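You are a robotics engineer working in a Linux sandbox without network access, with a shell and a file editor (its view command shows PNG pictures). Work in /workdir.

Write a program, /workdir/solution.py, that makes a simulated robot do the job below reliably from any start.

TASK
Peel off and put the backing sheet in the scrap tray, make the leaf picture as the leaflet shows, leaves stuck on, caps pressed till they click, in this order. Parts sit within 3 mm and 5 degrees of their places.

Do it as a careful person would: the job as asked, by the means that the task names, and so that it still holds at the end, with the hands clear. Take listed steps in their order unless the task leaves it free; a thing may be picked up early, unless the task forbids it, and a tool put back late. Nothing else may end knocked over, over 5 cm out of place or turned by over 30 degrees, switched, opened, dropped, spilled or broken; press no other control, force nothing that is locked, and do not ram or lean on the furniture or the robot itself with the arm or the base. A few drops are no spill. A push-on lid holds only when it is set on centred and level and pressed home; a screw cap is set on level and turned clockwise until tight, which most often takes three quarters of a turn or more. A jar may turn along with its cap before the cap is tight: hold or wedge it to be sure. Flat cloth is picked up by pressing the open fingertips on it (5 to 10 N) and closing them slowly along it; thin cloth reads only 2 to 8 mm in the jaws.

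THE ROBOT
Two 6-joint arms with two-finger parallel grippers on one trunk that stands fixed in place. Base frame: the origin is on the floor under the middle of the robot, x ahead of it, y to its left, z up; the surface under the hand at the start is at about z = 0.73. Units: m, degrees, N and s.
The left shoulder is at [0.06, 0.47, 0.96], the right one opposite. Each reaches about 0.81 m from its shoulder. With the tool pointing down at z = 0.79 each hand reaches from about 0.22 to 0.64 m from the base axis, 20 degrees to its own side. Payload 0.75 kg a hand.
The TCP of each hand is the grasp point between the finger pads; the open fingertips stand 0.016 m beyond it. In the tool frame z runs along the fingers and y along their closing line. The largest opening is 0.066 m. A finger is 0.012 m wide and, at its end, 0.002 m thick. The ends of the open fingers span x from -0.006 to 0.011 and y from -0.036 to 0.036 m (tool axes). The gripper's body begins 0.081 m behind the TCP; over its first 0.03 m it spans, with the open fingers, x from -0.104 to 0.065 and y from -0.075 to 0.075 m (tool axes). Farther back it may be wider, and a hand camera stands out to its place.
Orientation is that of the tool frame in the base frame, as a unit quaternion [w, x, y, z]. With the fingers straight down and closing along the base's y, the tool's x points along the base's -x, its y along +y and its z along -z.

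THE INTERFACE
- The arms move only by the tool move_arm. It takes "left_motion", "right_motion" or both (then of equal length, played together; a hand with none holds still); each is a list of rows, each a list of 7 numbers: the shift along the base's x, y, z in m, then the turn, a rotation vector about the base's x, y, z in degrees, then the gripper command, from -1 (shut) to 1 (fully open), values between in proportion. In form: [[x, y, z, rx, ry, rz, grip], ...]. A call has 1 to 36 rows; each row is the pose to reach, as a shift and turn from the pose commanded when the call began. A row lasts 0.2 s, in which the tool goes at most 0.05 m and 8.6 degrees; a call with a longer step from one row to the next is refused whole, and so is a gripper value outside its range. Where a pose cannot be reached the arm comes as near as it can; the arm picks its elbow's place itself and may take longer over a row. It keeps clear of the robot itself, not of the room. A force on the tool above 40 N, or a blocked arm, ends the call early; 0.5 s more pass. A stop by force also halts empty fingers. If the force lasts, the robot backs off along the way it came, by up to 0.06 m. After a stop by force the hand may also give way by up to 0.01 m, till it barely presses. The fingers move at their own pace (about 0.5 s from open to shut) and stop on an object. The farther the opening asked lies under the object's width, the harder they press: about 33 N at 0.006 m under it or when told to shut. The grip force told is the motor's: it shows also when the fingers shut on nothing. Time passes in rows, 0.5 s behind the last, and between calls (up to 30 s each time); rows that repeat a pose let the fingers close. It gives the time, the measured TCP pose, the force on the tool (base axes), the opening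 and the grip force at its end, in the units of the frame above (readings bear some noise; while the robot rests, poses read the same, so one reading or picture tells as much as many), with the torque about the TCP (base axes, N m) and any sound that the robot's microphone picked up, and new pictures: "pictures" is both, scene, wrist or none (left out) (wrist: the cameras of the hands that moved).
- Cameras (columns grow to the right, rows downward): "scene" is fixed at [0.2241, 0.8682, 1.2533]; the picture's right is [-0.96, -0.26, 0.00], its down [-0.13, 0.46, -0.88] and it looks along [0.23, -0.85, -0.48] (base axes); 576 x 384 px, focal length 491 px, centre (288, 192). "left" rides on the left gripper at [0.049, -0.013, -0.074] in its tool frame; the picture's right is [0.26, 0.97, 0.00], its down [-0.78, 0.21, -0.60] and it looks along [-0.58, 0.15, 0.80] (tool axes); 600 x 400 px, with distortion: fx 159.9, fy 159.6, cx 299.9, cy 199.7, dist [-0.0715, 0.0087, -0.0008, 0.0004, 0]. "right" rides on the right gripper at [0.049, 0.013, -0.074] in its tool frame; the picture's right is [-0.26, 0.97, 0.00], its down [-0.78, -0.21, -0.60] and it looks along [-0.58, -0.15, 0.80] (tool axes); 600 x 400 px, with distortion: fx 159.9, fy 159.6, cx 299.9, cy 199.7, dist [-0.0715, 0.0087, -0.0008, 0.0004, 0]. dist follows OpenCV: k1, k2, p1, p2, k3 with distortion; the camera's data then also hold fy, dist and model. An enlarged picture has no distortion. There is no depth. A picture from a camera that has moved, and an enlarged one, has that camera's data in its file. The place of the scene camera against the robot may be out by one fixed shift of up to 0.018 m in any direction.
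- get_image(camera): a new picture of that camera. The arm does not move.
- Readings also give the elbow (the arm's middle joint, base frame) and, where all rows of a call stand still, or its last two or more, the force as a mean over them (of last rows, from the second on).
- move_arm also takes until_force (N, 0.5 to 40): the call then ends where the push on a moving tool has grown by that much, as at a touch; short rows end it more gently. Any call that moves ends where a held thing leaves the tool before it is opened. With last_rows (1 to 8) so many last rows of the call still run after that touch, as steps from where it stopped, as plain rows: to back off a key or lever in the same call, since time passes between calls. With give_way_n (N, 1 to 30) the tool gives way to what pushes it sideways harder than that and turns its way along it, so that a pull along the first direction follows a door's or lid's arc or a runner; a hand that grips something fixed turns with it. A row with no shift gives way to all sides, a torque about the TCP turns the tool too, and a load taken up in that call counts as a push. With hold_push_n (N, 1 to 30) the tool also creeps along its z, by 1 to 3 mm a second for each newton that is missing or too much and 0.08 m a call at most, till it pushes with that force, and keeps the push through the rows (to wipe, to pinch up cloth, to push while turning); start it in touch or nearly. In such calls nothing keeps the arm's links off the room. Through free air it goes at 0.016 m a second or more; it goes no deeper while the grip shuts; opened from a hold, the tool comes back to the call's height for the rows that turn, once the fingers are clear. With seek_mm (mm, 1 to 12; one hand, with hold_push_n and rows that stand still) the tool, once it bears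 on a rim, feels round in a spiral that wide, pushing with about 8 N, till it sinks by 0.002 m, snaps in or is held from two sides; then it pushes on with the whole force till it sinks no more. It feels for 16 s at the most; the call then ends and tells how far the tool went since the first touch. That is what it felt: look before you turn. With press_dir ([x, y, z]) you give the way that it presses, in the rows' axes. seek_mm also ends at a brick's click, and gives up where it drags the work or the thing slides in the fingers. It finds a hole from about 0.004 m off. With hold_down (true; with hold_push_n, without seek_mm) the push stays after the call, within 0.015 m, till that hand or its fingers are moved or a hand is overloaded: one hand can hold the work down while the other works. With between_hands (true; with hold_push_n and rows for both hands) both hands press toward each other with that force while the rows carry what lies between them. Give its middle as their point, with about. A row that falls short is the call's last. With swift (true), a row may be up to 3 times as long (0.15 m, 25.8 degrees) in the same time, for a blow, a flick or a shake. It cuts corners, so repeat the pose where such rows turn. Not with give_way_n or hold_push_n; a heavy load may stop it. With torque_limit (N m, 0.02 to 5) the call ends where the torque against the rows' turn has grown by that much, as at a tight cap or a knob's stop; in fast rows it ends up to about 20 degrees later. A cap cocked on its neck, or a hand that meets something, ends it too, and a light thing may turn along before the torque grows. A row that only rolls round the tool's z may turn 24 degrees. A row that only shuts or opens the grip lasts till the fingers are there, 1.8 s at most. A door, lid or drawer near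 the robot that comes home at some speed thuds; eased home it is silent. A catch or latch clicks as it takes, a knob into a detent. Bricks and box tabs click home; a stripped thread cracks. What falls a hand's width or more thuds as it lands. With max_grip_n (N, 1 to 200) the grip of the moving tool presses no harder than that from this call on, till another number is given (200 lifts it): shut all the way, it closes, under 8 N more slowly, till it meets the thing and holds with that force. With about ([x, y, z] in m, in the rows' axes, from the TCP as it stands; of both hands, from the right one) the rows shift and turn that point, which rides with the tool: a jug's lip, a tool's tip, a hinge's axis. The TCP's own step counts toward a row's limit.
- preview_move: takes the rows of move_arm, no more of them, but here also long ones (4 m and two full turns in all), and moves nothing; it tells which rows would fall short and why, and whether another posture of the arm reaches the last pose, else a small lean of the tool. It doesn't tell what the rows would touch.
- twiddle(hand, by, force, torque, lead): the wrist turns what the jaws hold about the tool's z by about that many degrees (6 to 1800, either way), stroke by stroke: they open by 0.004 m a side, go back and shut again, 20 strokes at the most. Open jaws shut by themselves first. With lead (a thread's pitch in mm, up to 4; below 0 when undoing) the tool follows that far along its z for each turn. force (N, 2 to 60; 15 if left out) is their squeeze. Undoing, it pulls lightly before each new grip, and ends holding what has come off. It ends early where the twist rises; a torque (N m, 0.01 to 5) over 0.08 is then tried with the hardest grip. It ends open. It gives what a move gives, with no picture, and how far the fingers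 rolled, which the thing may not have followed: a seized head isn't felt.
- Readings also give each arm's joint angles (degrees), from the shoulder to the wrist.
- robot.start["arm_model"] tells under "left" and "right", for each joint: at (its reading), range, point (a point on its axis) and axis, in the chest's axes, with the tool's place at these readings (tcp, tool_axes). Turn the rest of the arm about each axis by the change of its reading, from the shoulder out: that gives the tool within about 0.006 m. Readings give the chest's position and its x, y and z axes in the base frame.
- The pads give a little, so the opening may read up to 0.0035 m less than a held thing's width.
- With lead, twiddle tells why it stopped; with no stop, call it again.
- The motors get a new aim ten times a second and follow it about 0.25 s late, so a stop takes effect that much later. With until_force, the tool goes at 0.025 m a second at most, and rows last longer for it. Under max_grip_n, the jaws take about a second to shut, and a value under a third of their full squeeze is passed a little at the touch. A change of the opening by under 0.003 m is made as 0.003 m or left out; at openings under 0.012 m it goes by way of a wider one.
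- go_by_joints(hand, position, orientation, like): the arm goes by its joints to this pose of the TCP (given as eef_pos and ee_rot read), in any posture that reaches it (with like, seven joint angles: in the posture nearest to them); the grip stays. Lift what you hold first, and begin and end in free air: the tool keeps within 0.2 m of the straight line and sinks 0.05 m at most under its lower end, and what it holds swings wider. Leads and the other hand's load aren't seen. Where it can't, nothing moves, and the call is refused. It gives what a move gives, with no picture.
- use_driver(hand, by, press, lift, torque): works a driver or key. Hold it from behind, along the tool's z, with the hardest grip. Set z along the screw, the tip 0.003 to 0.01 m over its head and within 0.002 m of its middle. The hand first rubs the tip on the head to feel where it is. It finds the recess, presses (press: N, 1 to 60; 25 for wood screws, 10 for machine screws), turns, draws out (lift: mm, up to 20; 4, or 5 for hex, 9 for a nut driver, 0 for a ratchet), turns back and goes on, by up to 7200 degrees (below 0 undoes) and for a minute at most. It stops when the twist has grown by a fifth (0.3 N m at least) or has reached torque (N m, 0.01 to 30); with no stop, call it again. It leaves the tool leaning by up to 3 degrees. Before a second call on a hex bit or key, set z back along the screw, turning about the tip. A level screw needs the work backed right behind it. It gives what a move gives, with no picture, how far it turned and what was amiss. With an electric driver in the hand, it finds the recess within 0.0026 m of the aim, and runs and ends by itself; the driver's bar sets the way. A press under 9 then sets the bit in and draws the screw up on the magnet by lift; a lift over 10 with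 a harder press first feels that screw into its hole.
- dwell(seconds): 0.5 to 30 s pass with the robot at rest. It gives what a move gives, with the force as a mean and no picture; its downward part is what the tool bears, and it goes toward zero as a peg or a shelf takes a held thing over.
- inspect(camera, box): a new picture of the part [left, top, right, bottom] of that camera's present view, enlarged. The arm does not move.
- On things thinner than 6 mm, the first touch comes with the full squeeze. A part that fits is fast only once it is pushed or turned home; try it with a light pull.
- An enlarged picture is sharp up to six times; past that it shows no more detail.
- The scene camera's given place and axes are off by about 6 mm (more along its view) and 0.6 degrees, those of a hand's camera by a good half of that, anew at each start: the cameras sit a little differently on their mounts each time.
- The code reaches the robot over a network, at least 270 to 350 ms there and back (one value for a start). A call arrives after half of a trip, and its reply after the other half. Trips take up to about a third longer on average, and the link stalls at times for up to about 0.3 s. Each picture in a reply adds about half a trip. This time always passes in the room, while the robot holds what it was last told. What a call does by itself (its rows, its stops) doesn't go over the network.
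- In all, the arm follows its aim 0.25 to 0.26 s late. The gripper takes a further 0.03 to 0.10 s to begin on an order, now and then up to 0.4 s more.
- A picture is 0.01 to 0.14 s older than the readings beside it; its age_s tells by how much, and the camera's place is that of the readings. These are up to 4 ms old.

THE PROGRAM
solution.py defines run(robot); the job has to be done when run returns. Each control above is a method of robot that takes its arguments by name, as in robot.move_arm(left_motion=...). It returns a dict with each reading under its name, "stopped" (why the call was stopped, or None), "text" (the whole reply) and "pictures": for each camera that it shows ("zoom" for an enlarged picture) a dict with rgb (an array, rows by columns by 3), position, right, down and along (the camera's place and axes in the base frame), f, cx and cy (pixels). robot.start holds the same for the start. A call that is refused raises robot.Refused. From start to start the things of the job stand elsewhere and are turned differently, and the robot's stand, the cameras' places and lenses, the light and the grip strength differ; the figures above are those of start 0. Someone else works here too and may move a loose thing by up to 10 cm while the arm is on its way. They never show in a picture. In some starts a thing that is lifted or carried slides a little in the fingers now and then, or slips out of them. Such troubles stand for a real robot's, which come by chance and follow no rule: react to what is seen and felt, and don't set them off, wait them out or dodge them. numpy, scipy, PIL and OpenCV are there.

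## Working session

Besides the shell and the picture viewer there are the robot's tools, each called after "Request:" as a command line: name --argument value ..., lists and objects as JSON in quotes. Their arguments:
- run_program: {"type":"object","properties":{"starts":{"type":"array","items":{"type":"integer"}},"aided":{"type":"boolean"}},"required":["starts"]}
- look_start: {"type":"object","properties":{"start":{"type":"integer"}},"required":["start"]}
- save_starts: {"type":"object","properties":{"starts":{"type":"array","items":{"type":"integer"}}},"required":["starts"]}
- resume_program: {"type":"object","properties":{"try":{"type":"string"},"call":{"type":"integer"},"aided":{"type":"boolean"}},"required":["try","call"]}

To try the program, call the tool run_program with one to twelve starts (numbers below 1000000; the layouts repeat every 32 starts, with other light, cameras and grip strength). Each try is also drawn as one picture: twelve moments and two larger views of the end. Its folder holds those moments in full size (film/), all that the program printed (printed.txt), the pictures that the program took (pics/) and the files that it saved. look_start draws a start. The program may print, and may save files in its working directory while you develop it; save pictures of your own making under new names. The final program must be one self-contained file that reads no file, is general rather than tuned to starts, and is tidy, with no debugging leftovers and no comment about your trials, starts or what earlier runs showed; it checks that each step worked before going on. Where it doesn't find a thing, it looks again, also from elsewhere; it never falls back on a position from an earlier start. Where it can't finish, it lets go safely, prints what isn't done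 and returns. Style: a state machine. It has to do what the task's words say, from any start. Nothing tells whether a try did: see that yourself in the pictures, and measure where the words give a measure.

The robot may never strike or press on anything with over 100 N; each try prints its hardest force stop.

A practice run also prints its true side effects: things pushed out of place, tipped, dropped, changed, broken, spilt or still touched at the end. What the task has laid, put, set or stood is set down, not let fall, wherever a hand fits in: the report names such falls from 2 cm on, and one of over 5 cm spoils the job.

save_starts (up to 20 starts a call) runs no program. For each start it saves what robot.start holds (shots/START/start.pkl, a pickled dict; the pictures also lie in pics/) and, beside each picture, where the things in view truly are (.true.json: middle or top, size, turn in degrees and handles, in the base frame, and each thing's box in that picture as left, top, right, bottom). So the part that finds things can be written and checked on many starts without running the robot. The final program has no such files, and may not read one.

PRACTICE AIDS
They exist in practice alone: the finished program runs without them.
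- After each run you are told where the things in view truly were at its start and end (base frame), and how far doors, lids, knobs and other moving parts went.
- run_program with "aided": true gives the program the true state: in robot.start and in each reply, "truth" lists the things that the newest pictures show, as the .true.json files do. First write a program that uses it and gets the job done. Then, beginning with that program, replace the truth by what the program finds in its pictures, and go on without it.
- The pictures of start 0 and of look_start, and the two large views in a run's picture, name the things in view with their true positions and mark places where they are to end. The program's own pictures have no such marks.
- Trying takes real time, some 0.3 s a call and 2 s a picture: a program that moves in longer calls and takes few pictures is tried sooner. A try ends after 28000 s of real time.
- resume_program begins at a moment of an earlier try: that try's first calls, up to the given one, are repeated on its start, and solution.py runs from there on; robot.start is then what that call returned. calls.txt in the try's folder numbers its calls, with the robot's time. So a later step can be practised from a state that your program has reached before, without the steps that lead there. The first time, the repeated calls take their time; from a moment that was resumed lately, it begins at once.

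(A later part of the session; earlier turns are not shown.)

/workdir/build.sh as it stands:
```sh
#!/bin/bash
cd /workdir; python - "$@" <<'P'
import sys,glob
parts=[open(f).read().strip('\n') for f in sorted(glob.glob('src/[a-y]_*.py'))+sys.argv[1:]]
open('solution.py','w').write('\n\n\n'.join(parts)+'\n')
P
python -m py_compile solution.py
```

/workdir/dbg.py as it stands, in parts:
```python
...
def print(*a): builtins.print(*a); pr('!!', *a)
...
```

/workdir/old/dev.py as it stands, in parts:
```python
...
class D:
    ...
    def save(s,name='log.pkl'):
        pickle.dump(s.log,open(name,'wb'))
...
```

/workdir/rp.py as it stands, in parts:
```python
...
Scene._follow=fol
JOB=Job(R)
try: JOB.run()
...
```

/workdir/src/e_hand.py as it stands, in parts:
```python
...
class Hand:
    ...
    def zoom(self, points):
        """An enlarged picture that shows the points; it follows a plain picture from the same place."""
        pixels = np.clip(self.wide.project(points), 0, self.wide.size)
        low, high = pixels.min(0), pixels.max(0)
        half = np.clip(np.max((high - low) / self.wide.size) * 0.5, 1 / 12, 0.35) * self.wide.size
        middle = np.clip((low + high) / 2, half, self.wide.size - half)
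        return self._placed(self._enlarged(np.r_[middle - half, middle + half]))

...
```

```bash
cd /workdir && cat src/d_parts.py
```

```text
# ---------------------------------------------------------------- the parts

TABLE_Z = 0.730
BOARD_Z = 0.739
MAT_Z = 0.740
TILTS = np.arange(-30, 43, 6) * DEG
CORNERS = np.array([(-1, 1, 0), (-1, -1, 0), (1, 1, 0), (1, -1, 0)], float)
PIN_AT = 0.083
WINDOW_HALF = 0.035
WINDOW_AT = 0.041

NARROW_LEAF = MM * np.array([
    (-21.4, -17.8), (-22.4, -14.5), (-23.7, -9.6), (-22.2, -7), (-21, -1.8), (-21.7, 0), (-25.8, 1.6), (-17.8, 5.4),
    (-18, 6.8), (-20, 7.1), (-27.8, 5.6), (-28, 6.6), (-25.2, 8.2), (-19.7, 9.4), (-14.8, 9), (-15, 17.6),
    (-8.2, 19.2), (-0.4, 24), (4.8, 25), (5.6, 21.9), (6.4, 21.4), (12.6, 21.6), (19.2, 23), (18.2, 20),
    (23.8, 15.6), (28, 13.6), (23.5, 10.3), (22, 6.4), (14.8, 4.2), (14.1, 3.2), (19.7, -0.4), (22.2, -2.6),
    (22.3, -5.7), (24, -9.2), (23.8, -13.4), (12.2, -15), (4.9, -12), (4.3, -13.1), (3.4, -21.4), (1.9, -25),
    (-6.2, -22.4), (-8.8, -23.2), (-13.1, -14), (-17, -16.2), (-20, -18.2)])
BROAD_LEAF = MM * np.array([
    (10.2, -27.7), (2.4, -27), (-0.6, -27.8), (-2.9, -23.1), (-7.4, -19), (-8.2, -20), (-9.7, -26), (-13.2, -13.8),
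    (-20.9, -15.2), (-24.4, -14.8), (-26, -13), (-19.6, -12.8), (-15, -11.2), (-19.4, -10.4), (-25, -8.5),
    (-24.8, -7.3), (-22, -6), (-21.6, -4), (-26.4, 3.2), (-25.8, 6.7), (-26.1, 12.5), (-23.7, 11.4), (-18.8, 10.6),
    (-15.8, 20.5), (-13.6, 20.1), (-5.4, 27.9), (-3.5, 23.8), (-0.8, 20.7), (-1.2, 12.3), (3.1, 16), (7.6, 19.5),
    (10.5, 17.8), (16.6, 18.5), (17.6, 14.3), (16.9, 11.6), (17.3, 7.7), (11, 0.8), (11.2, -0.6), (14.7, -0.3),
    (19.6, -1.2), (23, -4.8), (25.8, -5.4), (26.4, -6.8), (21.2, -12.6), (18.9, -14), (18.9, -15.4), (20.7, -17.8),
    (10.4, -18.4), (8.1, -19.5), (8.2, -21.6)])

# The leaflet's picture, in its order: colour, hue, outline, window of the frame, turn.
DESIGN = (("red", 5 * DEG, NARROW_LEAF, (1, 1), 25 * DEG),
          ("green", 95 * DEG, BROAD_LEAF, (1, -1), -25 * DEG),
          ("orange", 32 * DEG, BROAD_LEAF[::-1] * [1, -1], (-1, 1), 40 * DEG),
          ("purple", 285 * DEG, NARROW_LEAF[::-1] * [1, -1], (-1, -1), -35 * DEG))


def polygon_edges(corners, step):
    """Edges along a clockwise polygon at z = 0."""
    corners = np.c_[corners, np.zeros(len(corners))]
    runs = np.roll(corners, -1, 0) - corners
    counts = (length(runs) / step).astype(int)
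    return Edges.joined(Edges(start + times((np.arange(count) + 0.5) / count, run), unit(run), np.cross(UP, unit(run)))
                        for start, run, count in zip(corners, runs, counts) if count)


def square_edges(half, corner, centre=0 * UP, sense=1):
    """The sides of a square, short of its corners; a hole has the sense -1."""
    run = np.linspace(corner - half, half - corner, int((half - corner) / 0.002) + 1)
    return Edges.joined(Edges(centre + half * side + times(run, np.cross(UP, side)), np.cross(UP, side), sense * side)
                        for side in (AHEAD, LEFT, -AHEAD, -LEFT))


def ring_edges(radius, z, count):
    outward = along(np.arange(count) * 2 * np.pi / count)
    return Edges(radius * outward + UP * z, np.cross(UP, outward), outward)


def turned_outline(profile, eye, step):
    """The outline of a convex turned body, whose profile holds radii and heights, as seen from the eye."""
    points = np.vstack([ring_edges(radius, z, 48).points for radius, z in profile])
    sight = unit(-eye)
    across = unit(np.cross(sight, [0.8, 0.6, 0.0]))
    flat = (points - eye) @ np.c_[across, np.cross(sight, across)] / ((points - eye) @ sight)[:, None]
    hull = points[cv2.convexHull(flat.astype(np.float32), returnPoints=False)[:, 0]]
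    runs = np.roll(hull, -1, 0) - hull
    spans = length(np.cross(runs, sight))
    marks, ends = np.arange(step / 2, spans.sum(), step), np.cumsum(spans)
    piece = np.searchsorted(ends, marks)
    points = hull[piece] + times(1 - (ends[piece] - marks) / spans[piece], runs[piece])
    return Edges(points, unit(runs[piece]), unit(np.cross(runs[piece], sight)))


def crossing(points, eye, z):
    """Where the lines of sight through the points cross the level z."""
    drop = points[:, 2:] - eye[2]
    return (eye + (points - eye) * (z - eye[2]) / np.where(np.abs(drop) < 1e-6, -1e-6, drop))[:, :2]


def tilt_cost(tilts):
    return 0.25 * np.abs(tilts) / TILTS[-1]


class Part(Body):
    """A flat thing. Its origin is the middle of its top; wall is how much of its sides shows.

    It is taken at one of its holds, tool poses in its own frame, with the fingers open by gap; slack is
    how far it may shift in them, droop how far it may sink in them unseen, and play how far it may shift
    on its base."""

    name, thick, wall, droop, symmetry, least_match = "", 0.0, 0.0, 0.0, np.pi / 2, 0.42
    holds, hold_costs, gap, slack, play = None, None, OPENING, spread_of(0.001, 2 * DEG), spread_of()

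    def clearance(self, xy):
        """Distance of points, in its own frame, from its outline; below zero inside."""
        return np.abs(xy).max(-1) - self.half

    def distance(self, points):
        """How far the points lie beside it."""
        return self.clearance(((points - self.pose.p) @ self.pose.R)[..., :2])

    @property
    def top(self):
        return self.pose.p[2]

    def silhouette(self, eye):
        edges = self.outline
        facing = ((eye - edges.points) * edges.outward).sum(1) > 0
        points = edges.points - times(self.wall * facing, UP)
        clear = [self.clearance(crossing(points + 0.0007 * edges.outward, eye, -depth)) > 0
                 for depth in (0, self.wall / 2, self.wall)]
        return Edges(points, edges.tangents, edges.outward)[np.all(clear, 0)]

    def covers(self, points, eye):
        points, eye = self.pose.inverse()(points), self.pose.inverse()(eye)
        return np.any([(points[:, 2] < z + 0.001) & (self.clearance(crossing(points, eye, z)) < 0.003)
                       for z in (0, -self.thick / 2, -self.thick)], 0) & (self.thick > 0)

    def surroundings(self, margin=0.005):
        """The corners of a level square round it."""
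        return self.pose.p + CORNERS * (self.half + margin)

    def close_ups(self, eye):
        """The sets of points to be enlarged while it is held over its place."""
        return [self.surroundings(0.006)]

    def alike(self, pose):
        """The poses that look the same as this one."""
        return pose[..., None] @ Pose.flat(0 * UP, np.arange(0, 2 * np.pi - 1e-6, self.symmetry))

    def nearest_to(self, pose):
        """Its pose, turned to the look-alike that is nearest to the given one."""
        spin = (self.pose.inverse() @ pose).yaw
        return self.pose @ Pose.flat(0 * UP, spin - wrap(spin, self.symmetry))

    def guesses(self, view, centre, half):
        """Poses near the centre at which it seems to show."""
        return search(view, [self], np.r_[centre[:2], BOARD_Z + 0.003 + self.thick], half)

    def stances(self, guess):
        """The ways it may rest: axes, height of its origin over the floor, spread, and how unusual that is."""
        return [(turn(UP * guess.yaw), self.thick, lying(0.003 + self.half / 30, 4 * DEG), 0.0),
                (guess.R, self.thick + 0.004, spread_of(0.004, (0.004 / self.half, 0.004 / self.half, 4 * DEG)), 0.12)]

    def evidence(self, view):
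        """How much the view speaks for or against its present stance, apart from its outline."""
        return 0.0

    @property
    def underside(self):
        run = np.arange(-self.half, self.half, 0.003)
        points = lattice(run, run, -self.thick)
        return points[self.clearance(points[..., :2]) < -0.001]

    def misfit(self, floor, level):
        """How badly its stance on this level suits the heights of the floor: it can't reach into it, or float."""
        points = self.pose(self.underside)
        rise = floor(points) - points[:, 2]
        return min(3 * np.mean(rise > 0.0025), 0.4) + 0.1 * (rise.max() < -0.002)

    def gripped(self, hold):
        """Its pose in the tool frame, once the fingers have shut on it."""
        return hold


class Board(Part):
    """The work board; it lies at a fixed place round its mat."""

    place = Pose((-0.06, 0, BOARD_Z - MAT_Z))

    def clearance(self, xy):
        return (np.abs(xy) - [0.175, 0.36]).max(-1)


class Stands(Part):
    """The board's row of four low stands for the leaves."""

    place = Pose((-0.17, 0, 0.747 - MAT_Z))

    def clearance(self, xy):
        return np.hypot(xy[..., 0], np.abs(np.abs(xy[..., 1]) - 0.09) - 0.045) - 0.011


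class Mat(Part):
    name, half = "mat", 0.105
    contrast = np.array([[0.9, 0.1, 0.0, 0.0]])

    def __init__(self):
        super().__init__(outline=square_edges(self.half, 0.003))


class Panel(Part):
    name, half, thick = "panel", 0.092, 0.006
    place, contrast = Pose(UP * thick), np.array([[0.4, 0.0, -1.0, 0.0]])

    def __init__(self):
        super().__init__(outline=square_edges(self.half, 0.003))


class Sheet(Part):
    """The backing sheet; one corner stands up as a tab.

    Fingers with the first of the leans lie flat on the tab; with more, they prise the sheet off as they shut."""

    name, half, thick, droop = "backing sheet", 0.077, 0.0003, 0.012
    contrast = np.array([[-0.4, 0.0, -0.1, 0.0], [-0.9, 0.0, -0.1, 0.0], [0.0, 0.0, -1.0, 0.0]])
    tab, leans, gap = np.array([-0.056, -0.056, 0.011]), np.arange(-10, 41, 2.5) * DEG, 0.026

    def __init__(self):
        super().__init__(outline=square_edges(self.half, 0.008))
        axes = turn(times(self.leans, along(-np.pi / 4))) @ tool_axes(-np.pi / 4)
        self.holds, self.hold_costs = Pose(self.tab, axes) @ Pose(-FINGER_TIP), self.leans - self.leans[0]

    def silhouette(self, eye):
        return self.outline[:0] if self.base else self.outline

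    def distance(self, points):
        return length((points - self.pose(self.tab))[..., :2]) - 0.025

    @property
    def top(self):
        return self.pose.p[2] + 0.03

    def gripped(self, hold):
        return self.holds[0].inverse()

    def bluer_beside(self, view):
        """Whether what shows past its near edge is bluer than itself, as the tray is and the panel isn't."""
        strips = self.pose(lattice([-self.half - 0.008, -self.half + 0.017], np.arange(-0.03, 0.031, 0.005)))
        beside, own = np.median(view.sample(view.project(strips))[..., 3], axis=1)
        return beside > 1.2 * own


class Tray(Part):
    name, half, thick, depth, taper = "scrap tray", 0.1, 0.02, 0.016, 0.2
    contrast = np.array([[1.0, -0.8, 0.0, 0.0]])

    def __init__(self):
        super().__init__(outline=square_edges(self.half, 0.016))

    def silhouette(self, eye):
        edges = self.outline
        facing = ((eye - edges.points) * edges.outward).sum(1) > eye[2] * self.taper
        return Edges(edges.points - times(facing * self.thick, UP + self.taper * edges.outward),
                     edges.tangents, edges.outward)

    def stances(self, guess):
        return super().stances(guess)[:1]

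    def distance(self, points):
        return np.abs(super().distance(points) + 0.003) - 0.003

    def contains(self, points):
        return super().distance(points) < 0

    def covers(self, points, eye):
        at_rim = crossing(self.pose.inverse()(points), self.pose.inverse()(eye), 0)
        return super().covers(points, eye) & ~(self.contains(points) & (self.clearance(at_rim) < -0.007))


class Frame(Part):
    name, half, thick, wall = "frame", 0.092, 0.008, 0.008
    place, gap, play, least_match = Pose(UP * thick), 0.022, lying(0.001, 0.4 * DEG), 0.56
    slack = spread_of((0.001, 0.0003, 0.001), (0.5 * DEG, 1 * DEG, 0.5 * DEG))

    def __init__(self):
        windows = [square_edges(WINDOW_HALF, 0.006, corner * WINDOW_AT, -1) for corner in CORNERS]
        super().__init__(outline=Edges.joined([square_edges(self.half, 0.003), *windows]))
        offsets, tilts = np.array([0.018, 0.024, 0.032, 0.045, 0.06])[:, None], TILTS[3:]
        self.holds = pads_at(times(offsets, -AHEAD) - UP * 0.003, 0, tilts, 0.0035).listed()
        self.hold_costs = (6 * (offsets - offsets[0]) + tilt_cost(tilts)).ravel()

    def silhouette(self, eye):
        edges = super().silhouette(eye)
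        return edges[np.abs(edges.points).max(1) < PIN_AT] if self.base else edges

    def clearance(self, xy):
        return np.maximum(super().clearance(xy), WINDOW_HALF - np.abs(np.abs(xy) - WINDOW_AT).max(-1))

    def close_ups(self, eye):
        holes = sorted(self.pose(CORNERS * PIN_AT), key=lambda hole: length(hole - eye))
        box = np.vstack([CORNERS * 0.014, CORNERS * 0.014 - UP * 0.027])
        return [*super().close_ups(eye), holes[0] + box, holes[1] + box]

    def gripped(self, hold):
        square = turn(np.cross(hold.R[:, 1], LEFT)) @ hold.R
        return Pose(square @ hold.R.T @ hold.p * [1, 0, 1], square)


class Leaf(Part):
    half, thick, wall, symmetry, speck, cell = 0.03, 0.006, 0.003, 2 * np.pi, 0.004, 0.0002
    contrast = np.array([[0.4, 0.4, 0.2, 0.0], [0.0, 0.0, 0.0, -0.7]])

    def __init__(self, colour, hue, polygon, window, yaw):
        super().__init__(outline=polygon_edges(polygon, 0.0018))
        self.name, self.hue, self.polygon = f"{colour} leaf", hue, polygon
        self.place = Pose.flat((*np.multiply(window, WINDOW_AT), self.thick), yaw)
        inside = cv2.fillPoly(np.zeros((400, 400), np.uint8), [np.round(polygon / self.cell + 200).astype(np.int32)], 1)
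        self.distances = self.cell * (cv2.distanceTransform(1 - inside, cv2.DIST_L2, 5)
                                      - cv2.distanceTransform(inside, cv2.DIST_L2, 5))
        points, headings, costs = self._firm_lines()
        tilts = TILTS[2:]
        self.holds = pads_at(points[:, None, None], headings[:, None, None] + [[0], [np.pi]], tilts, 0.0029).listed()
        self.hold_costs = (costs[:, None, None] - costs.min() + tilt_cost([tilts, tilts])).ravel()

    def _firm_lines(self):
        """Closing lines between two opposite tips that stay firm when the fingers come a little off.

        Those that pass far from its middle cost more, since the finger that touches first turns it."""
        edges = polygon_edges(self.polygon, 0.0002)
        headings, offsets, band = np.arange(-10, 190, 2) * DEG, np.arange(-18, 18.1, 0.5) * MM, 0.0047
        slopes, middles = np.zeros((2, len(headings), len(offsets)))
        for row, axes in enumerate(turn(times(headings, UP))):
            points, outward = edges.points @ axes, edges.outward @ axes
            on_pad = np.abs(points[:, 0] - offsets[:, None]) < band
            touches = [np.where(on_pad, side * points[:, 1], -1).argmax(1) for side in (1, -1)]
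            line = unit(points[touches[0]] - points[touches[1]])
            for touch, side in zip(touches, (1, -1)):
                at_rim = np.abs(points[touch, 0] - offsets) > band - 0.0003
                normal = np.where(at_rim[:, None], outward[touch], side * LEFT)
                slopes[row] = np.maximum(slopes[row], np.arccos(np.clip(side * (normal * line).sum(1), -1, 1)))
            middles[row] = (points[touches[0], 1] + points[touches[1], 1]) / 2
        costs = 0.3 * maximum_filter(slopes, (3, 9)) + 0.7 * uniform_filter(slopes, (5, 11)) + 8 * np.abs(offsets)
        rows, columns = np.transpose([(row, column) for row, column in peaks(-costs, (7, 15), -0.145, 20)
                                      if 0 < headings[row] + DEG < np.pi])
        costs += 0.4 * (np.abs(offsets) > 0.006)
        points = np.c_[offsets[columns], middles[rows, columns], np.full(len(rows), -0.0015)]
        return Pose.flat(0 * UP, headings[rows])(points), headings[rows], costs[rows, columns]

    @property
    def underside(self):
        """It is thinner toward its rim."""
        points = super().underside
        return points + times((length(points[:, :2]) > self.half / 2) * (self.thick - self.wall), UP)

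    def guesses(self, view, centre, half):
        return [guess for guess in super().guesses(view, centre, half) if not self._other_colour(view, guess)]

    def _other_colour(self, view, guess):
        _, colours, seen = view.from_above(guess.p, 0.014, 0.001)
        tint = (colours[..., :3] * seen[..., None]).sum((0, 1)) @ along(np.arange(3) * 120 * DEG)
        hues = np.array([row[1] for row in DESIGN])
        clear = length(tint) > 0.07 * (colours[..., :3] * seen[..., None]).sum()
        return clear and abs(wrap(bearing(tint) - self.hue)) > np.abs(wrap(bearing(tint) - hues)).min() + 12 * DEG

    def clearance(self, xy):
        cells = np.round(xy / self.cell + 200)
        inner = np.clip(cells, 0, 399).astype(int)
        return self.distances[inner[..., 1], inner[..., 0]] + self.cell * length(cells - inner)


class Hole(Body):
    """The hole in the open end of a cap; it is darker or yellower than its rim."""

    half, radius = 0.02, 0.00295
    contrast = np.array([[0.2, 0.8, 0.0, 0.0], [0.0, 0.0, 0.0, 1.0]])

    def __init__(self, pose):
        super().__init__(pose, spread_of(0.0005), ring_edges(self.radius, 0, 24))


class Cap(Part):
    """Its origin is its middle, and its z points to its closed end."""

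    name, half, thick, symmetry, least_match = "cap", 0.0075, 0.006, 10 * DEG, 0.3
    holds, hold_costs, gap = pads_at(0 * UP, 0, TILTS, 0.004), tilt_cost(TILTS), 0.028
    slack = spread_of((0.0003, 0.0001, 0.0003), (0, 1.5 * DEG, 0))
    profile = MM * np.array([(7.37, -5.9), (7.37, 3.9), (4.4, 5.9)])

    @property
    def contrast(self):
        """When it lies upside down, its flat end may glare."""
        glare = self.pose.lean > 150 * DEG
        return np.array([[0.0, 0.0, 0.0, 1.0], [0.0, -0.3 - 0.5 * glare, -0.5 * glare, 0.0]])

    def distance(self, points):
        return length((points - self.pose.p)[..., :2]) - self.half - 0.002 * np.sin(self.pose.lean)

    @property
    def top(self):
        return self.pose.p[2] + self.thick

    def silhouette(self, eye):
        return turned_outline(self.profile, eye, 0.001)

    def evidence(self, view):
        return self._hole_seen(view) - 0.7 * self._brass_outside(view)

    def _brass_outside(self, view):
        """The share of its outline that has brass on the outer side."""
        edges = self.edges_in(view)
        if not len(edges):
            return 0.0
        blueness = view.sample(view.project(edges.points + times([[-0.0015], [0.0012]], edges.outward)))[..., 3]
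        inner, outer = np.median(blueness, 1)
        return np.mean(blueness[1] < min(0.6 * inner + 0.4 * outer, 0.8 * outer))

    def _hole_seen(self, view):
        hole = Hole(self.pose @ Pose(-UP * self.thick))
        if unit(hole.pose.inverse()(view.pose.p))[2] > -0.25:
            return 0.0
        fit_edges([view], [hole], tries=4)
        return (hole.match - 0.45) * min(hole.in_sight / 12, 1)

    def covers(self, points, eye):
        return length(np.cross(unit(points - eye), self.pose.p - eye)) < 0.009

    def guesses(self, view, centre, half):
        """Brass is the least blue thing on the table."""
        points, colours, seen = view.from_above(np.r_[centre[:2], BOARD_Z + 0.003], half + 0.02, 0.001)
        blueness = cv2.morphologyEx(gaussian_filter(colours[..., 3], 0.8), cv2.MORPH_OPEN, disc(3))
        depth = seen * (1 - blueness / np.maximum(cv2.morphologyEx(blueness * seen, cv2.MORPH_CLOSE, disc(15)), 1))
        scale = np.maximum(0.14, 0.5 * maximum_filter(gaussian_filter(depth, 2.0), 31))
        shape = gaussian_filter(np.clip(depth / scale - 0.5, 0, 1), 5.5)
        likely = (gaussian_filter(depth, 4.0) > 0.17) & (np.abs(points - centre)[..., :2].max(-1) < half)
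        return [Pose(points[index]) for index in peaks(shape, 15, 0.3, 200) if likely[index]][:12]

    def stances(self, guess):
        def leaning(lean, count):
            return turn(times(np.arange(count) * 2 * np.pi / count, UP)) @ turn(LEFT * lean)

        return ([(np.eye(3), self.thick, lying(0.003, 0), 0.0), (turn(LEFT * np.pi), self.thick, lying(0.003, 0), 0.03)]
                + [(axes, self.half, lying(0.002, 18 * DEG), 0.08) for axes in leaning(np.pi / 2, 8)]
                + [(axes, 0.009, spread_of(0.002, (0.15, 0.15, 0)), 0.1) for axes in leaning(35 * DEG, 6)])

    def misfit(self, floor, level):
        """It can't reach into something higher, overhang an edge, or lean on nothing."""
        rise = floor(self.pose.p + CORNERS * 0.004) - level
        rim = self.pose(ring_edges(self.half, -self.thick, 24).points)
        unborne = 10 * DEG < self.pose.lean < 60 * DEG and floor(rim[rim[:, 2].argmax()], 0.004) < level + 0.003
        return np.mean(0.4 * (rise > 0.002) + 0.1 * (rise < -0.002)) + 0.25 * unborne

    def gripped(self, hold):
        return Pose(hold.p * [1, 0, 1], turn(np.cross(hold.R[:, 2], unit(hold.R[:, 2] * [1, 0, 1]))) @ hold.R)


class Pin(Part):
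    """A corner pin of the panel; its origin is the middle of its top."""

    name, half, height, symmetry = "pin", 0.0023, 0.015, 10 * DEG
    holds, hold_costs, gap = pads_at(-0.007 * UP, 0, TILTS, 0.004), tilt_cost(TILTS), 0.016
    contrast = np.array([[0.0, 0.0, 0.0, 1.0]])
    profile = MM * np.array([(2.3, -15.0), (2.3, -1.0), (1.3, 0.0)])

    def __init__(self, corner):
        super().__init__()
        self.place = Pose(corner * PIN_AT + UP * self.height)
        self.seat = Pose(UP * (Frame.thick + Cap.thick - self.height))

    def silhouette(self, eye):
        """Its top, and its foot, which shows till the frame is on."""
        edges = turned_outline(self.profile, eye, 0.0005)
        return edges[(edges.points[:, 2] > -0.004) | (np.abs(edges.points[:, 2] + 0.011) < 0.0035)]
```

```bash
cd /workdir && ./build.sh >/dev/null; cmp solution.py old/solution_final_057.py; sed -e 's/^JOB=Job(R)/_m=Job.misplacement\ndef _mm(self,part):\n    m=_m(self,part); place=(self.scene.mat if part is self.scene.panel else self.scene.panel).pose@part.place; print("PLACED",R.last,part.name,"%.2f"%m,tw(part.nearest_to(place)-place)); return m\nJob.misplacement=_mm\nJOB=Job(R)/' rp.py > rp3.py; (timeout 500 python rp3.py 057_start213 520 > /tmp/r213.txt 2>&1; grep -n -E "PLACED|Setback|Error|assert" /tmp/r213.txt; tail -3 /tmp/r213.txt | cut -c1-200); grep -h "placed" runs/056_start*/out.txt | grep leaf | awk '{print $2,$4}' | sort | awk '{a[$1]=a[$1]" "$2} END{for(k in a) print k,a[k]}'
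```

```text
085_zoom r corr [ -8.68  -3.38 -18.62  -1.6    0.11  -0.42] z 1.2 mat0.95/43 pan0.89/173 scr0.89/48 pur0.65/141 fra0.73/112 red0.41/82
088_zoom r corr [-0.33  1.33 -1.35 -0.07  0.08 -0.18] z 0.9 mat0.95/41 pan0.88/161 scr0.79/45 ora0.30/6 pur0.65/101 fra0.75/120 red0.45/67
098_zoom r corr [-0.26 -0.63 -0.79  0.   -0.46 -0.1 ] z 0.6 mat0.93/46 pan0.90/143 scr0.72/54 ora0.48/9 pur0.65/83 fra0.77/99 red0.59/32
orange  0.06 0.06 0.07 0.07 0.07 0.09 0.10 0.10 0.10 0.11 0.11 0.13 0.14 0.14 0.15 0.20 0.23 0.23 0.25 0.26 0.26 0.26 0.27 0.28 0.28 0.29 0.29 0.30 0.32 0.34 0.35 0.36 0.38 0.39 0.42 0.42
purple  0.03 0.05 0.05 0.06 0.06 0.07 0.07 0.12 0.13 0.14 0.16 0.17 0.17 0.18 0.19 0.19 0.22 0.23 0.23 0.23 0.23 0.24 0.25 0.26 0.26 0.27 0.29 0.30 0.30 0.34 0.36 0.37 0.37 0.40 0.51 0.53
red  0.04 0.05 0.06 0.08 0.13 0.14 0.14 0.15 0.17 0.17 0.18 0.21 0.21 0.22 0.22 0.24 0.24 0.29 0.30 0.33 0.33 0.34 0.35 0.36 0.36 0.37 0.39 0.39 0.39 0.42 0.44 0.44 0.49 0.49 0.51 0.53
green  0.06 0.08 0.09 0.11 0.11 0.13 0.14 0.17 0.17 0.17 0.17 0.18 0.18 0.19 0.19 0.19 0.19 0.20 0.21 0.23 0.24 0.24 0.24 0.29 0.30 0.34 0.35 0.35 0.37 0.37 0.38 0.41 0.43 0.44 0.46 0.51
```

```bash
cd /workdir && cat src/b_vision.py
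```

```text
# ---------------------------------------------------------------- pictures

def disc(radius):
    return cv2.getStructuringElement(cv2.MORPH_ELLIPSE, (2 * radius + 1,) * 2)


class View:
    """One picture with its lens; pose is the camera's (x right, y down, z along).

    Colours have a fourth channel, blue against red, which shadows leave alone."""

    def __init__(self, picture):
        rgb = picture["rgb"].astype(np.float32)
        self.colour = np.dstack([rgb, np.minimum(150 * (rgb[..., 2] + 6) / (rgb[..., 0] + 6), 255)])
        self.focal = np.array([picture["f"], picture.get("fy", picture["f"])], float)
        self.centre = np.array([picture["cx"], picture["cy"]], float) - 0.5
        self.dist = np.array(picture.get("dist", np.zeros(5)), float)
        self.size = np.array(rgb.shape[1::-1])
        u, _, v = np.linalg.svd(np.array([picture["right"], picture["down"], picture["along"]]).T)
        self.pose = self.told = Pose(picture["position"], u @ v)
        self.hidden = np.zeros(rgb.shape[:2], np.uint8)

    def project(self, points):
        local = (points - self.pose.p) @ self.pose.R
        z = np.maximum(local[..., 2], np.maximum(length(local[..., :2]) / 3.2, 1e-6))
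        x, y = local[..., 0] / z, local[..., 1] / z
        k1, k2, p1, p2, k3 = self.dist
        r2 = x * x + y * y
        k = 1 + r2 * (k1 + r2 * (k2 + r2 * k3))
        return np.stack([x * k + 2 * p1 * x * y + p2 * (r2 + 2 * x * x),
                         y * k + 2 * p2 * x * y + p1 * (r2 + 2 * y * y)], -1) * self.focal + self.centre

    def shows(self, pixels, margin=3):
        inside = np.all((pixels >= margin) & (pixels <= self.size - 1 - margin), axis=-1)
        at = np.clip(pixels, 0, self.size - 1).astype(int)
        return inside & (self.hidden[at[..., 1], at[..., 0]] == 0)

    def sample(self, pixels, speck=0):
        """Colours at a grid of pixels, with light specks up to this many pixels wide taken out."""
        brush = disc(min(int(speck / 2), 15))
        at = pixels.astype(np.float32)
        return cv2.remap(cv2.morphologyEx(self.colour, cv2.MORPH_OPEN, brush), at[..., 0], at[..., 1],
                         cv2.INTER_LINEAR, borderMode=cv2.BORDER_REPLICATE)

    def from_above(self, centre, half, cell):
        """A level square of points round the centre, their colours, and which of them are in sight."""
        run = np.arange(-half, half, cell)
        points = centre + lattice(run, run)
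        pixels = self.project(points)
        return points, self.sample(pixels), self.shows(pixels)

    def hide(self, corners, margin=0.002):
        """Masks the convex body with these corners."""
        shares = np.linspace(0, 1, 7)[:, None, None, None]
        pixels = self.project(corners[:, None] * shares + corners * (1 - shares)).reshape(-1, 2)
        hull = cv2.convexHull(np.clip(pixels, -3000, 3000).astype(np.int32))
        cv2.fillConvexPoly(self.hidden, hull, 1)
        width = 2 * margin * self.focal[0] / max(length(corners - self.pose.p).mean(), 0.08)
        cv2.polylines(self.hidden, [hull], True, 1, max(1, int(width)))


class Edges:
    """Points on a body's edges, with their direction and outward side."""

    def __init__(self, points, tangents, outward):
        self.points = np.reshape(points, (-1, 3))
        self.tangents, self.outward = (np.broadcast_to(a, self.points.shape) for a in (tangents, outward))

    @staticmethod
    def joined(pieces):
        return Edges(*map(np.vstack, zip(*((e.points, e.tangents, e.outward) for e in pieces))))

    def __len__(self):
        return len(self.points)

    def __getitem__(self, keep):
        return Edges(self.points[keep], self.tangents[keep], self.outward[keep])

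    def placed(self, pose):
        return Edges(pose(self.points), self.tangents @ pose.R.T, self.outward @ pose.R.T)


class Body:
    """Something with a pose to be fitted; spread holds the twists (columns) of one standard deviation.

    It may ride on a base. Its colour, weighted by a row of contrast, grows outward across its edges.
    Light markings on it are up to speck wide."""

    half, speck = 0.1, 0.0
    contrast = np.array([[0.4, 0.4, 0.2, 0.0]])

    def __init__(self, pose=None, spread=np.zeros((6, 0)), outline=None):
        self.base, self.local, self.spread, self.outline = None, pose, spread, outline
        self.support, self.in_sight = 0.0, 0

    @property
    def pose(self):
        return self.base.pose @ self.local if self.base else self.local

    @pose.setter
    def pose(self, pose):
        self.local = self.base.pose.inverse() @ pose if self.base else pose

    @property
    def match(self):
        """The share of the edges in sight that the last fit found."""
        return self.support / max(self.in_sight, 12)

    def put(self, pose, spread, base=None):
        self.base = base
        self.pose, self.spread = pose, spread

    def loosen(self, spread):
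        axes, sizes, _ = np.linalg.svd(np.hstack([self.spread, spread]), full_matrices=False)
        self.spread = (axes * sizes)[:, sizes > 1e-7]

    def silhouette(self, eye):
        """Its edges as seen from the eye, both in its own frame."""
        return self.outline

    def covers(self, points, eye):
        """Which of the points it hides from the eye."""
        return np.zeros(len(points), bool)

    def edges_in(self, view, others=()):
        """The edges that show in the view, no more than one to a few pixels."""
        edges = self.silhouette(self.pose.inverse()(view.pose.p)).placed(self.pose)
        pixels = view.project(edges.points)
        large = self.half * view.focal[0] > 8 * length(self.pose.p - view.pose.p)
        apart = np.isin(np.arange(len(edges)), np.unique(pixels // 3 @ [1, 10000], return_index=True)[1])
        edges = edges[view.shows(pixels) & apart & large]
        for other in others:
            if other is not self and len(edges):
                edges = edges[~other.covers(edges.points, view.pose.p)]
        return edges


def spread_of(shift=0.0, angle=0.0):
    """Spread with independent shifts along and turns about the outer axes."""
    sigma = np.r_[np.broadcast_to(shift, 3), np.broadcast_to(angle, 3)]
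    return np.diag(sigma)[:, sigma > 0]


def lying(shift, yaw):
    return spread_of((shift, shift, 0), (0, 0, yaw))


def edge_candidates(view, pixels, normals, contrast, reach, speck):
    """The four best steps in colour along each normal: their offsets (pixels) and strengths (0 to 1)."""
    offsets = np.arange(-reach - 3, reach + 3.01, 0.5)
    line = pixels[:, None] + offsets[:, None] * normals[:, None]
    aside = 1.2 * np.c_[-normals[:, 1], normals[:, 0]][:, None]
    colours = sum(np.split(view.sample(np.vstack([line - aside, line, line + aside]), speck), 3)) / 3
    slope = 6 * gaussian_filter1d(colours, 1.8, axis=1, order=1)
    step = (slope @ contrast.T).max(-1)
    strength = (slope / (gaussian_filter1d(colours, 3.0, axis=1) + 12) @ contrast.T).max(-1)[:, 6:-6]
    before, here, after = step[:, 5:-7], step[:, 6:-6], step[:, 7:-5]
    peak = (here >= before) & (here > after) & (here > 4) & view.shows(line[:, 6:-6], 1)
    where = offsets[6:-6] + 0.25 * (before - after) / np.minimum(before - 2 * here + after, -1e-6)
    strength = np.where(peak & (strength > 0.08), strength, 0)
    best = np.argsort(-strength, axis=1)[:, :4]
    strength = np.take_along_axis(strength, best, 1)
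    return np.take_along_axis(where, best, 1), np.minimum(strength / np.maximum(0.3, 0.6 * strength[:, :1]), 1)


def fit_edges(views, bodies, carrier=None, screens=(), tries=16):
    """Moves the bodies, and the carrier of the cameras, till their edges lie on those in the views.

    Their poses and spreads are the prior and become the result; screens only hide. Returns the coordinates
    of the carrier's correction along its prior spread, and their covariance."""
    carrier = carrier or Body(Pose())
    everyone = [carrier] + sorted(bodies, key=lambda body: body.base is not None)
    priors = [body.local for body in everyone]
    mounts = [carrier.pose.inverse() @ view.pose for view in views]
    ends = np.cumsum([0] + [body.spread.shape[1] for body in everyone])
    slots = {body: slice(a, b) for body, a, b in zip(everyone, ends, ends[1:])}
    z, covariance = np.zeros(ends[-1]), np.eye(ends[-1])
    rng = np.random.default_rng(0)

    def measure(view, body, edges, narrowing):
        pixels = view.project(edges.points)
        per_metre = np.stack([view.project(edges.points + 1e-5 * e) - pixels for e in np.eye(3)], -1) / 1e-5
        normals = unit(turned(per_metre, edges.tangents))[:, ::-1] * [1, -1]
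        normals *= np.sign((normals * turned(per_metre, edges.outward)).sum(1) + 1e-12)[:, None]
        pull = np.einsum("ni,nij->nj", normals, per_metre)
        rows = np.zeros((len(edges), len(z)))
        for mover, sign in ((carrier, -1), (body, 1), (body.base, 1)):
            if mover in slots:
                rows[:, slots[mover]] = sign * np.c_[pull, np.cross(edges.points - mover.pose.p, pull)] @ mover.spread
        reach = np.clip(2.5 * narrowing * length(rows), 3, 70)
        where, strength = edge_candidates(view, pixels, normals, body.contrast, int(reach.max()),
                                          body.speck * np.median(length(pull)))
        grain = np.maximum(np.clip(view.focal[0] / 700, 0.7, 1.3), length(pull) * (0.0002 + body.speck / 10))
        owner = np.full(len(edges), everyone.index(body))
        return rows, where, strength * (np.abs(where) <= reach[:, None]), reach, grain, owner

    def descend(step):
        for share in (1 / 3, 1 / 4, 1 / 6, 1 / 9, 1 / 14, 1 / 24, 0, 0):
            scale = np.maximum(reach * share, grain)
            fits = strength / (1 + ((where - (rows @ step)[:, None]) / scale[:, None]) ** 2) ** 2
            weighted = rows.T * (fits.max(1) / scale ** 2 / 2)
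            information = weighted @ rows + np.eye(len(z))
            step = np.linalg.solve(information, weighted @ where[np.arange(len(rows)), fits.argmax(1)] - z)
        return fits.max(1).sum() - 0.5 * (z + step) @ (z + step), step, information, fits.max(1)

    for body in bodies:
        body.support, body.in_sight = 0.0, 0
    for narrowing in (1.0, 0.25, 0.0):
        seen = [(view, body, body.edges_in(view, [*bodies, *screens])) for view in views for body in bodies]
        found = [measure(view, body, edges, narrowing) for view, body, edges in seen if len(edges)]
        if not found:
            break
        rows, where, strength, reach, grain, owner = map(np.concatenate, zip(*found))
        starts = [0 * z] + [0.9 * rng.normal(size=len(z)) for _ in range(tries * (narrowing == 1))]
        _, step, information, fits = max(map(descend, starts), key=lambda result: result[0])
        z, covariance = z + step, np.linalg.inv(information)
        for index, (body, prior) in enumerate(zip(everyone, priors)):
            body.local = prior
            body.pose = body.pose.moved(body.spread @ z[slots[body]])
            body.support, body.in_sight = fits[owner == index].sum(), (owner == index).sum()
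        for view, mount in zip(views, mounts):
            view.pose = carrier.pose @ mount
    for body, slot in slots.items():
        body.spread = body.spread @ np.linalg.cholesky(covariance[slot, slot])
    return z[slots[carrier]], covariance[slots[carrier], slots[carrier]]


def peaks(scores, width, least, count):
    """Indices of the highest local maxima."""
    tops = np.argwhere((scores == maximum_filter(scores, width)) & (scores > least))
    return sorted(map(tuple, tops), key=lambda index: -scores[index])[:count]


def search(view, bodies, centre, half, count=3):
    """The likeliest poses, near the centre and on its level, of flat bodies that lie on top of each other."""
    cell, border = bodies[0].half / 28, 42
    points, colours, seen = view.from_above(centre, half + border * cell, cell)
    colours = gaussian_filter(colours, (0.8, 0.8, 0))
    yaws = np.arange(0, bodies[0].symmetry, 5 * DEG)
    size = len(points) - 2 * border
    scores = np.zeros((len(yaws), size, size), np.float32)
    for body in bodies:
        slopes = np.stack(np.gradient(colours, axis=(0, 1))) / (colours + 12) @ body.contrast.T
        steepness = np.hypot(*slopes) + 1e-6
        weight = np.minimum(steepness / 0.1, 1) * seen[..., None]
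        responses = [gaussian_filter(maximum_filter((weight * np.maximum(
            np.tensordot(along(way)[:2], slopes, 1) / steepness, 0) ** 6).max(-1), 2), 0.7)
            for way in np.arange(24) * 15 * DEG]
        outline = body.outline[::len(body.outline) // 120 + 1]
        for score, yaw in zip(scores, yaws):
            edges = outline.placed(Pose.flat(0 * UP, yaw))
            ways = np.round(bearing(edges.outward) / (15 * DEG)).astype(int) % 24
            for way, (i, j) in zip(ways, np.round(edges.points[:, :2] / cell).astype(int) + border):
                score += responses[way][i:i + size, j:j + size] / len(edges) / len(bodies)
    return [Pose.flat(points[i + border, j + border], wrap(yaws[k], bodies[0].symmetry))
            for k, i, j in peaks(scores, (5, 15, 15), 0.2, count)]
```

```bash
cd /workdir && grep -n dwell runs/057_start213/calls.txt; python - <<'P'
import glob,json,os,numpy as np,cv2
from PIL import Image
fs=sorted(glob.glob('runs/057_start213/pics/*zoom.png'))
out=[]
for f in fs:
    a=np.array(Image.open(f).convert('RGB')).astype(int)
    g=((a[...,1]>a[...,0]+15)&(a[...,1]>a[...,2]+40)).mean()
    if g>0.02: out.append((f,g))
print([(os.path.basename(f)[:3],round(g,2)) for f,g in out])
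sel=out[:24]
W=Image.new('RGB',(1600,6*267))
for i,(f,g) in enumerate(sel):
    m=np.array(Image.open(f).convert('RGB').resize((400,267))); cv2.putText(m,os.path.basename(f)[:3],(4,16),0,.6,(255,255,0),2); W.paste(Image.fromarray(m),((i%4)*400,(i//4)*267))
W.save('/tmp/m.png')
P
```

```text
138:138 221.0 s dwell
269:269 398.9 s dwell
354:354 520.5 s dwell
403:403 587.9 s dwell
[('042', np.float64(0.04)), ('127', np.float64(0.03)), ('177', np.float64(0.02)), ('181', np.float64(0.04)), ('185', np.float64(0.04)), ('194', np.float64(0.05)), ('199', np.float64(0.05)), ('222', np.float64(0.02)), ('225', np.float64(0.04)), ('229', np.float64(0.03)), ('237', np.float64(0.02)), ('244', np.float64(0.02)), ('264', np.float64(0.05)), ('272', np.float64(0.04)), ('278', np.float64(0.03)), ('287', np.float64(0.02)), ('304', np.float64(0.05)), ('315', np.float64(0.05))]
```

View /tmp/m.png

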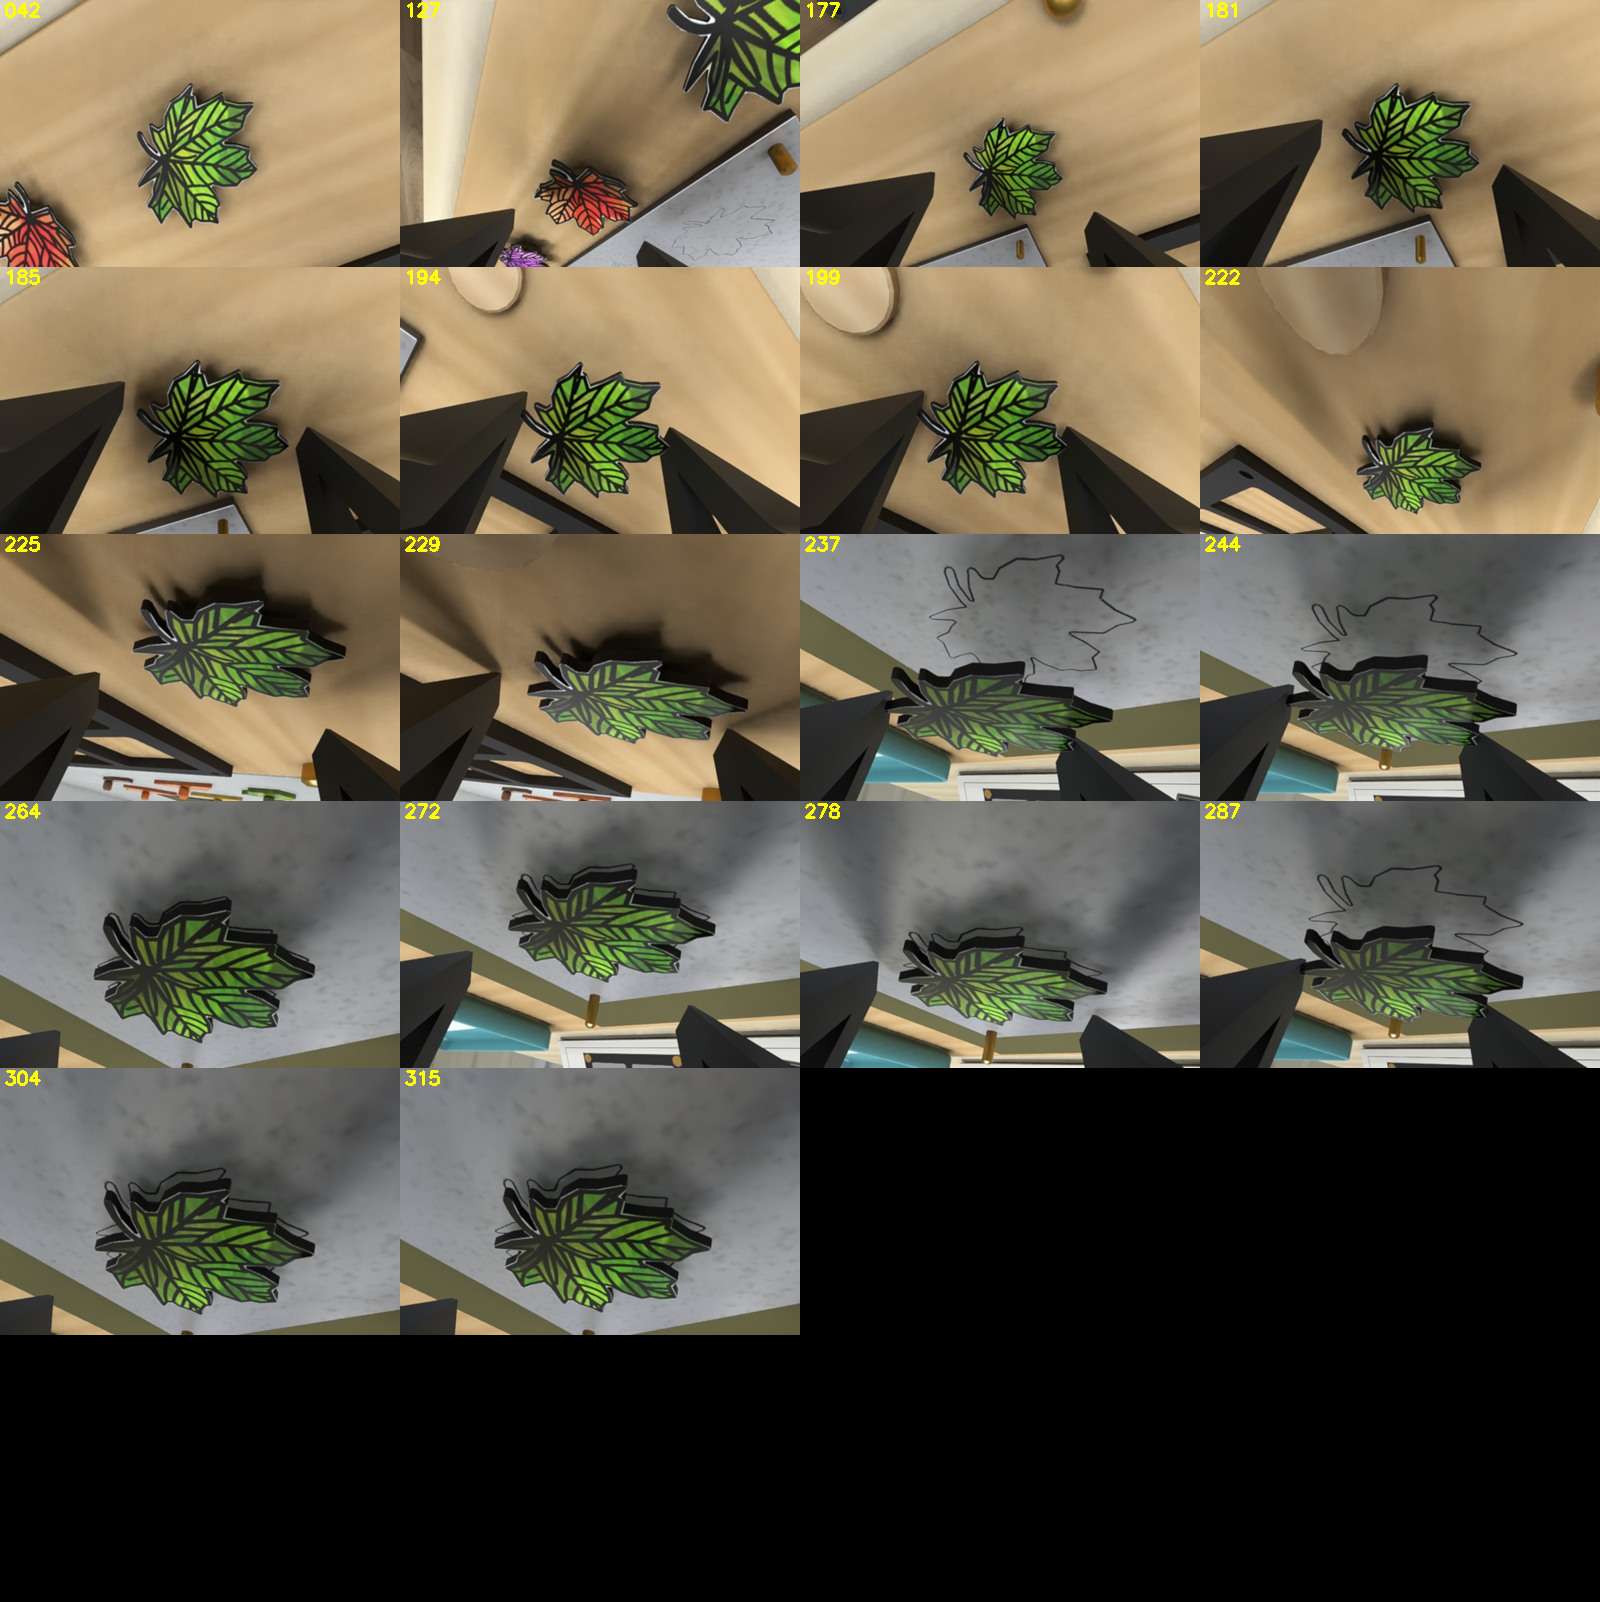

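```bash
cd /workdir && cat > /tmp/err.py <<'P'
import numpy as np
D='''211 510 22 |552 63 551 -19 469 64 469 -18|594 106 594 -60 428 -60
212 460 -28|499 12 499 -68 418 13 417 -68|376 56 542 55 542 -111 376 -110
213 560 22|600 62 600 -17 519 63 517 -19|476 104 642 104 642 -62 476 -62
215 510 22|550 63 550 -18 469 62 468 -19|427 104 593 104 593 -62 427 -62
216 510 -78|550 -36 552 -119 469 -36 469 -120|427 5 593 5 427 -161 593 -161
217 560 -78|599 -37 599 -119 518 -38 519 -119|477 5 643 5 477 -161 643 -161
218 510 72|550 113 550 31 469 113 469 31|593 155 427 155 593 -11 427 -11
219 510 22|551 62 551 -19 469 62 469 -18|594 104 593 -62 428 105 427 -61
220 460 -28|500 13 501 -68 419 12 418 -69|376 55 542 56 377 -111 543 -110
221 460 -28|500 13 500 -69 418 12 418 -69|542 56 376 54 543 -110 377 -112
222 510 -28|551 12 551 -71 468 12 469 -69|593 54 427 54 427 -112 593 -112
223 510 22|551 63 550 -19 468 64 468 -19|594 105 428 106 426 -60 592 -61
224 560 72|602 113 602 30 520 113 519 32|644 155 478 155 477 -11 643 -11
225 510 22|551 62 549 -19 469 64 467 -18|593 105 427 106 426 -60 592 -61
226 560 72|600 112 599 32 517 112 518 31|476 154 643 -11 477 -12 642 155
227 560 122|599 162 600 80 519 162 518 80|477 204 643 204 476 38 642 38
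228 510 72|550 114 551 32 468 114 469 31|426 155 592 156 593 -10 427 -11
229 510 22|551 61 549 -18 469 63 467 -19|593 104 427 104 426 -62 592 -62
230 510 22|551 64 551 -16 470 64 470 -17|428 107 594 106 594 -60 428 -59
231 510 22|552 64 550 -18 468 63 468 -18|593 105 427 106 592 -61 426 -60
232 560 -28|601 12 599 -69 517 12 519 -68|477 55 643 55 477 -111 643 -111
233 560 -28|600 11 599 -69 518 12 519 -69|643 54 477 55 642 -112 476 -111
234 610 72|651 112 651 30 568 112 568 31|527 -12 527 154 693 154 693 -12
235 460 122|501 164 501 82 418 164 418 83|543 40 377 206 543 206 377 40'''
PL=np.array([41+41j,41-41j,-41+41j,-41-41j]); E=[];A=[]
for l in D.split('\n'):
    a,b,c=[np.array(x.split(),float) for x in l.split('|')]
    P=a[1]+1j*a[2]; L=b[::2]+1j*b[1::2]; C=c[::2]+1j*c[1::2]
    N=83*(np.sign((C-P).real)+1j*np.sign((C-P).imag))
    k=np.linalg.lstsq(np.c_[N,np.ones(len(N))],C,rcond=None)[0]; r=k[0]/abs(k[0]); t=np.mean(C-r*N)
    e=(L-t)/r-PL; E.append(e); A.append(L-P-PL)
    print(int(a[0]),np.round(e,1),'max %.1f abs %.1f'%(abs(e).max(),abs(A[-1]).max()))
E=np.array(E);print('mean',E.mean(0).round(2),'sd',E.real.std(0).round(2),E.imag.std(0).round(2))
P
python /tmp/err.py
```

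```text
211 [ 0.-1.j -1.-1.j -1.+0.j -1.+0.j] max 1.4 abs 1.0
212 [-1.1-1.4j -0.9+0.6j -0.1-0.6j -0.9+0.4j] max 1.8 abs 2.2
213 [ 0.+0.j  0.+3.j  1.+1.j -1.+1.j] max 3.0 abs 2.2
215 [-1.+1.j -1.+2.j  0.+0.j -1.+1.j] max 2.2 abs 1.4
216 [-1.+1.j  1.+0.j  0.+1.j  0.-1.j] max 1.4 abs 1.4
217 [-2.-0.j -2.-0.j -1.-1.j -0.+0.j] max 2.0 abs 2.0
218 [-1.-0.j -1.-0.j  0.+0.j -0.+0.j] max 1.0 abs 1.0
219 [-0.7-0.3j -0.3+0.7j -0.7-0.8j -0.3+1.3j] max 1.3 abs 1.0
220 [-0.3-0.7j  0.3+0.3j  0.7-1.3j -0.7-0.2j] max 1.5 abs 1.0
221 [-0.1-0.4j -0.9-0.4j -0.1-0.6j -0.9+0.4j] max 0.9 abs 1.4
222 [-0.+0.j  0.-1.j -1.-0.j  0.+1.j] max 1.0 abs 2.0
223 [-0.4-0.1j -0.6-0.1j -1.4+0.1j -0.6-0.9j] max 1.4 abs 1.4
224 [ 0.4+0.1j  0.6-0.9j  0.4-0.1j -0.4+0.9j] max 1.1 abs 1.4
225 [ 0.3-1.3j -1.3-0.3j  0.3+0.3j -1.3+0.2j] max 1.3 abs 2.2
226 [-0.3-0.7j -1.7+1.3j -1.3-0.2j -0.7+0.8j] max 2.1 abs 2.2
227 [-1.6+0.1j -0.4+0.1j  0.4-0.1j -0.4-0.1j] max 1.6 abs 2.2
228 [-0.3+0.3j  0.3+0.3j -0.2+0.7j  0.3-0.3j] max 0.8 abs 1.4
229 [ 0.4-0.9j -1.4+2.1j  0.4+0.9j -1.4+0.9j] max 2.5 abs 2.2
230 [-1.1-0.4j -0.9+1.6j -0.1-0.6j  0.1+0.4j] max 1.8 abs 3.0
231 [ 1.2+0.8j -0.3+0.7j -0.7-0.8j -0.3+0.3j] max 1.5 abs 1.4
232 [ 0.-1.j -2.+0.j -2.-1.j -0.+1.j] max 2.2 abs 2.2
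233 [-0.7-1.3j -1.3+0.7j -0.7-0.8j  0.7+0.3j] max 1.5 abs 2.2
234 [ 0.-0.j -0.-0.j -1.+0.j -1.+1.j] max 1.4 abs 1.4
235 [ 0.-0.j -0.-0.j -1.+0.j -1.+1.j] max 1.4 abs 2.2
mean [-0.39-0.26j -0.61+0.41j -0.39-0.16j -0.49+0.38j] sd [0.7  0.78 0.72 0.54] [0.66 0.98 0.62 0.6 ]
```

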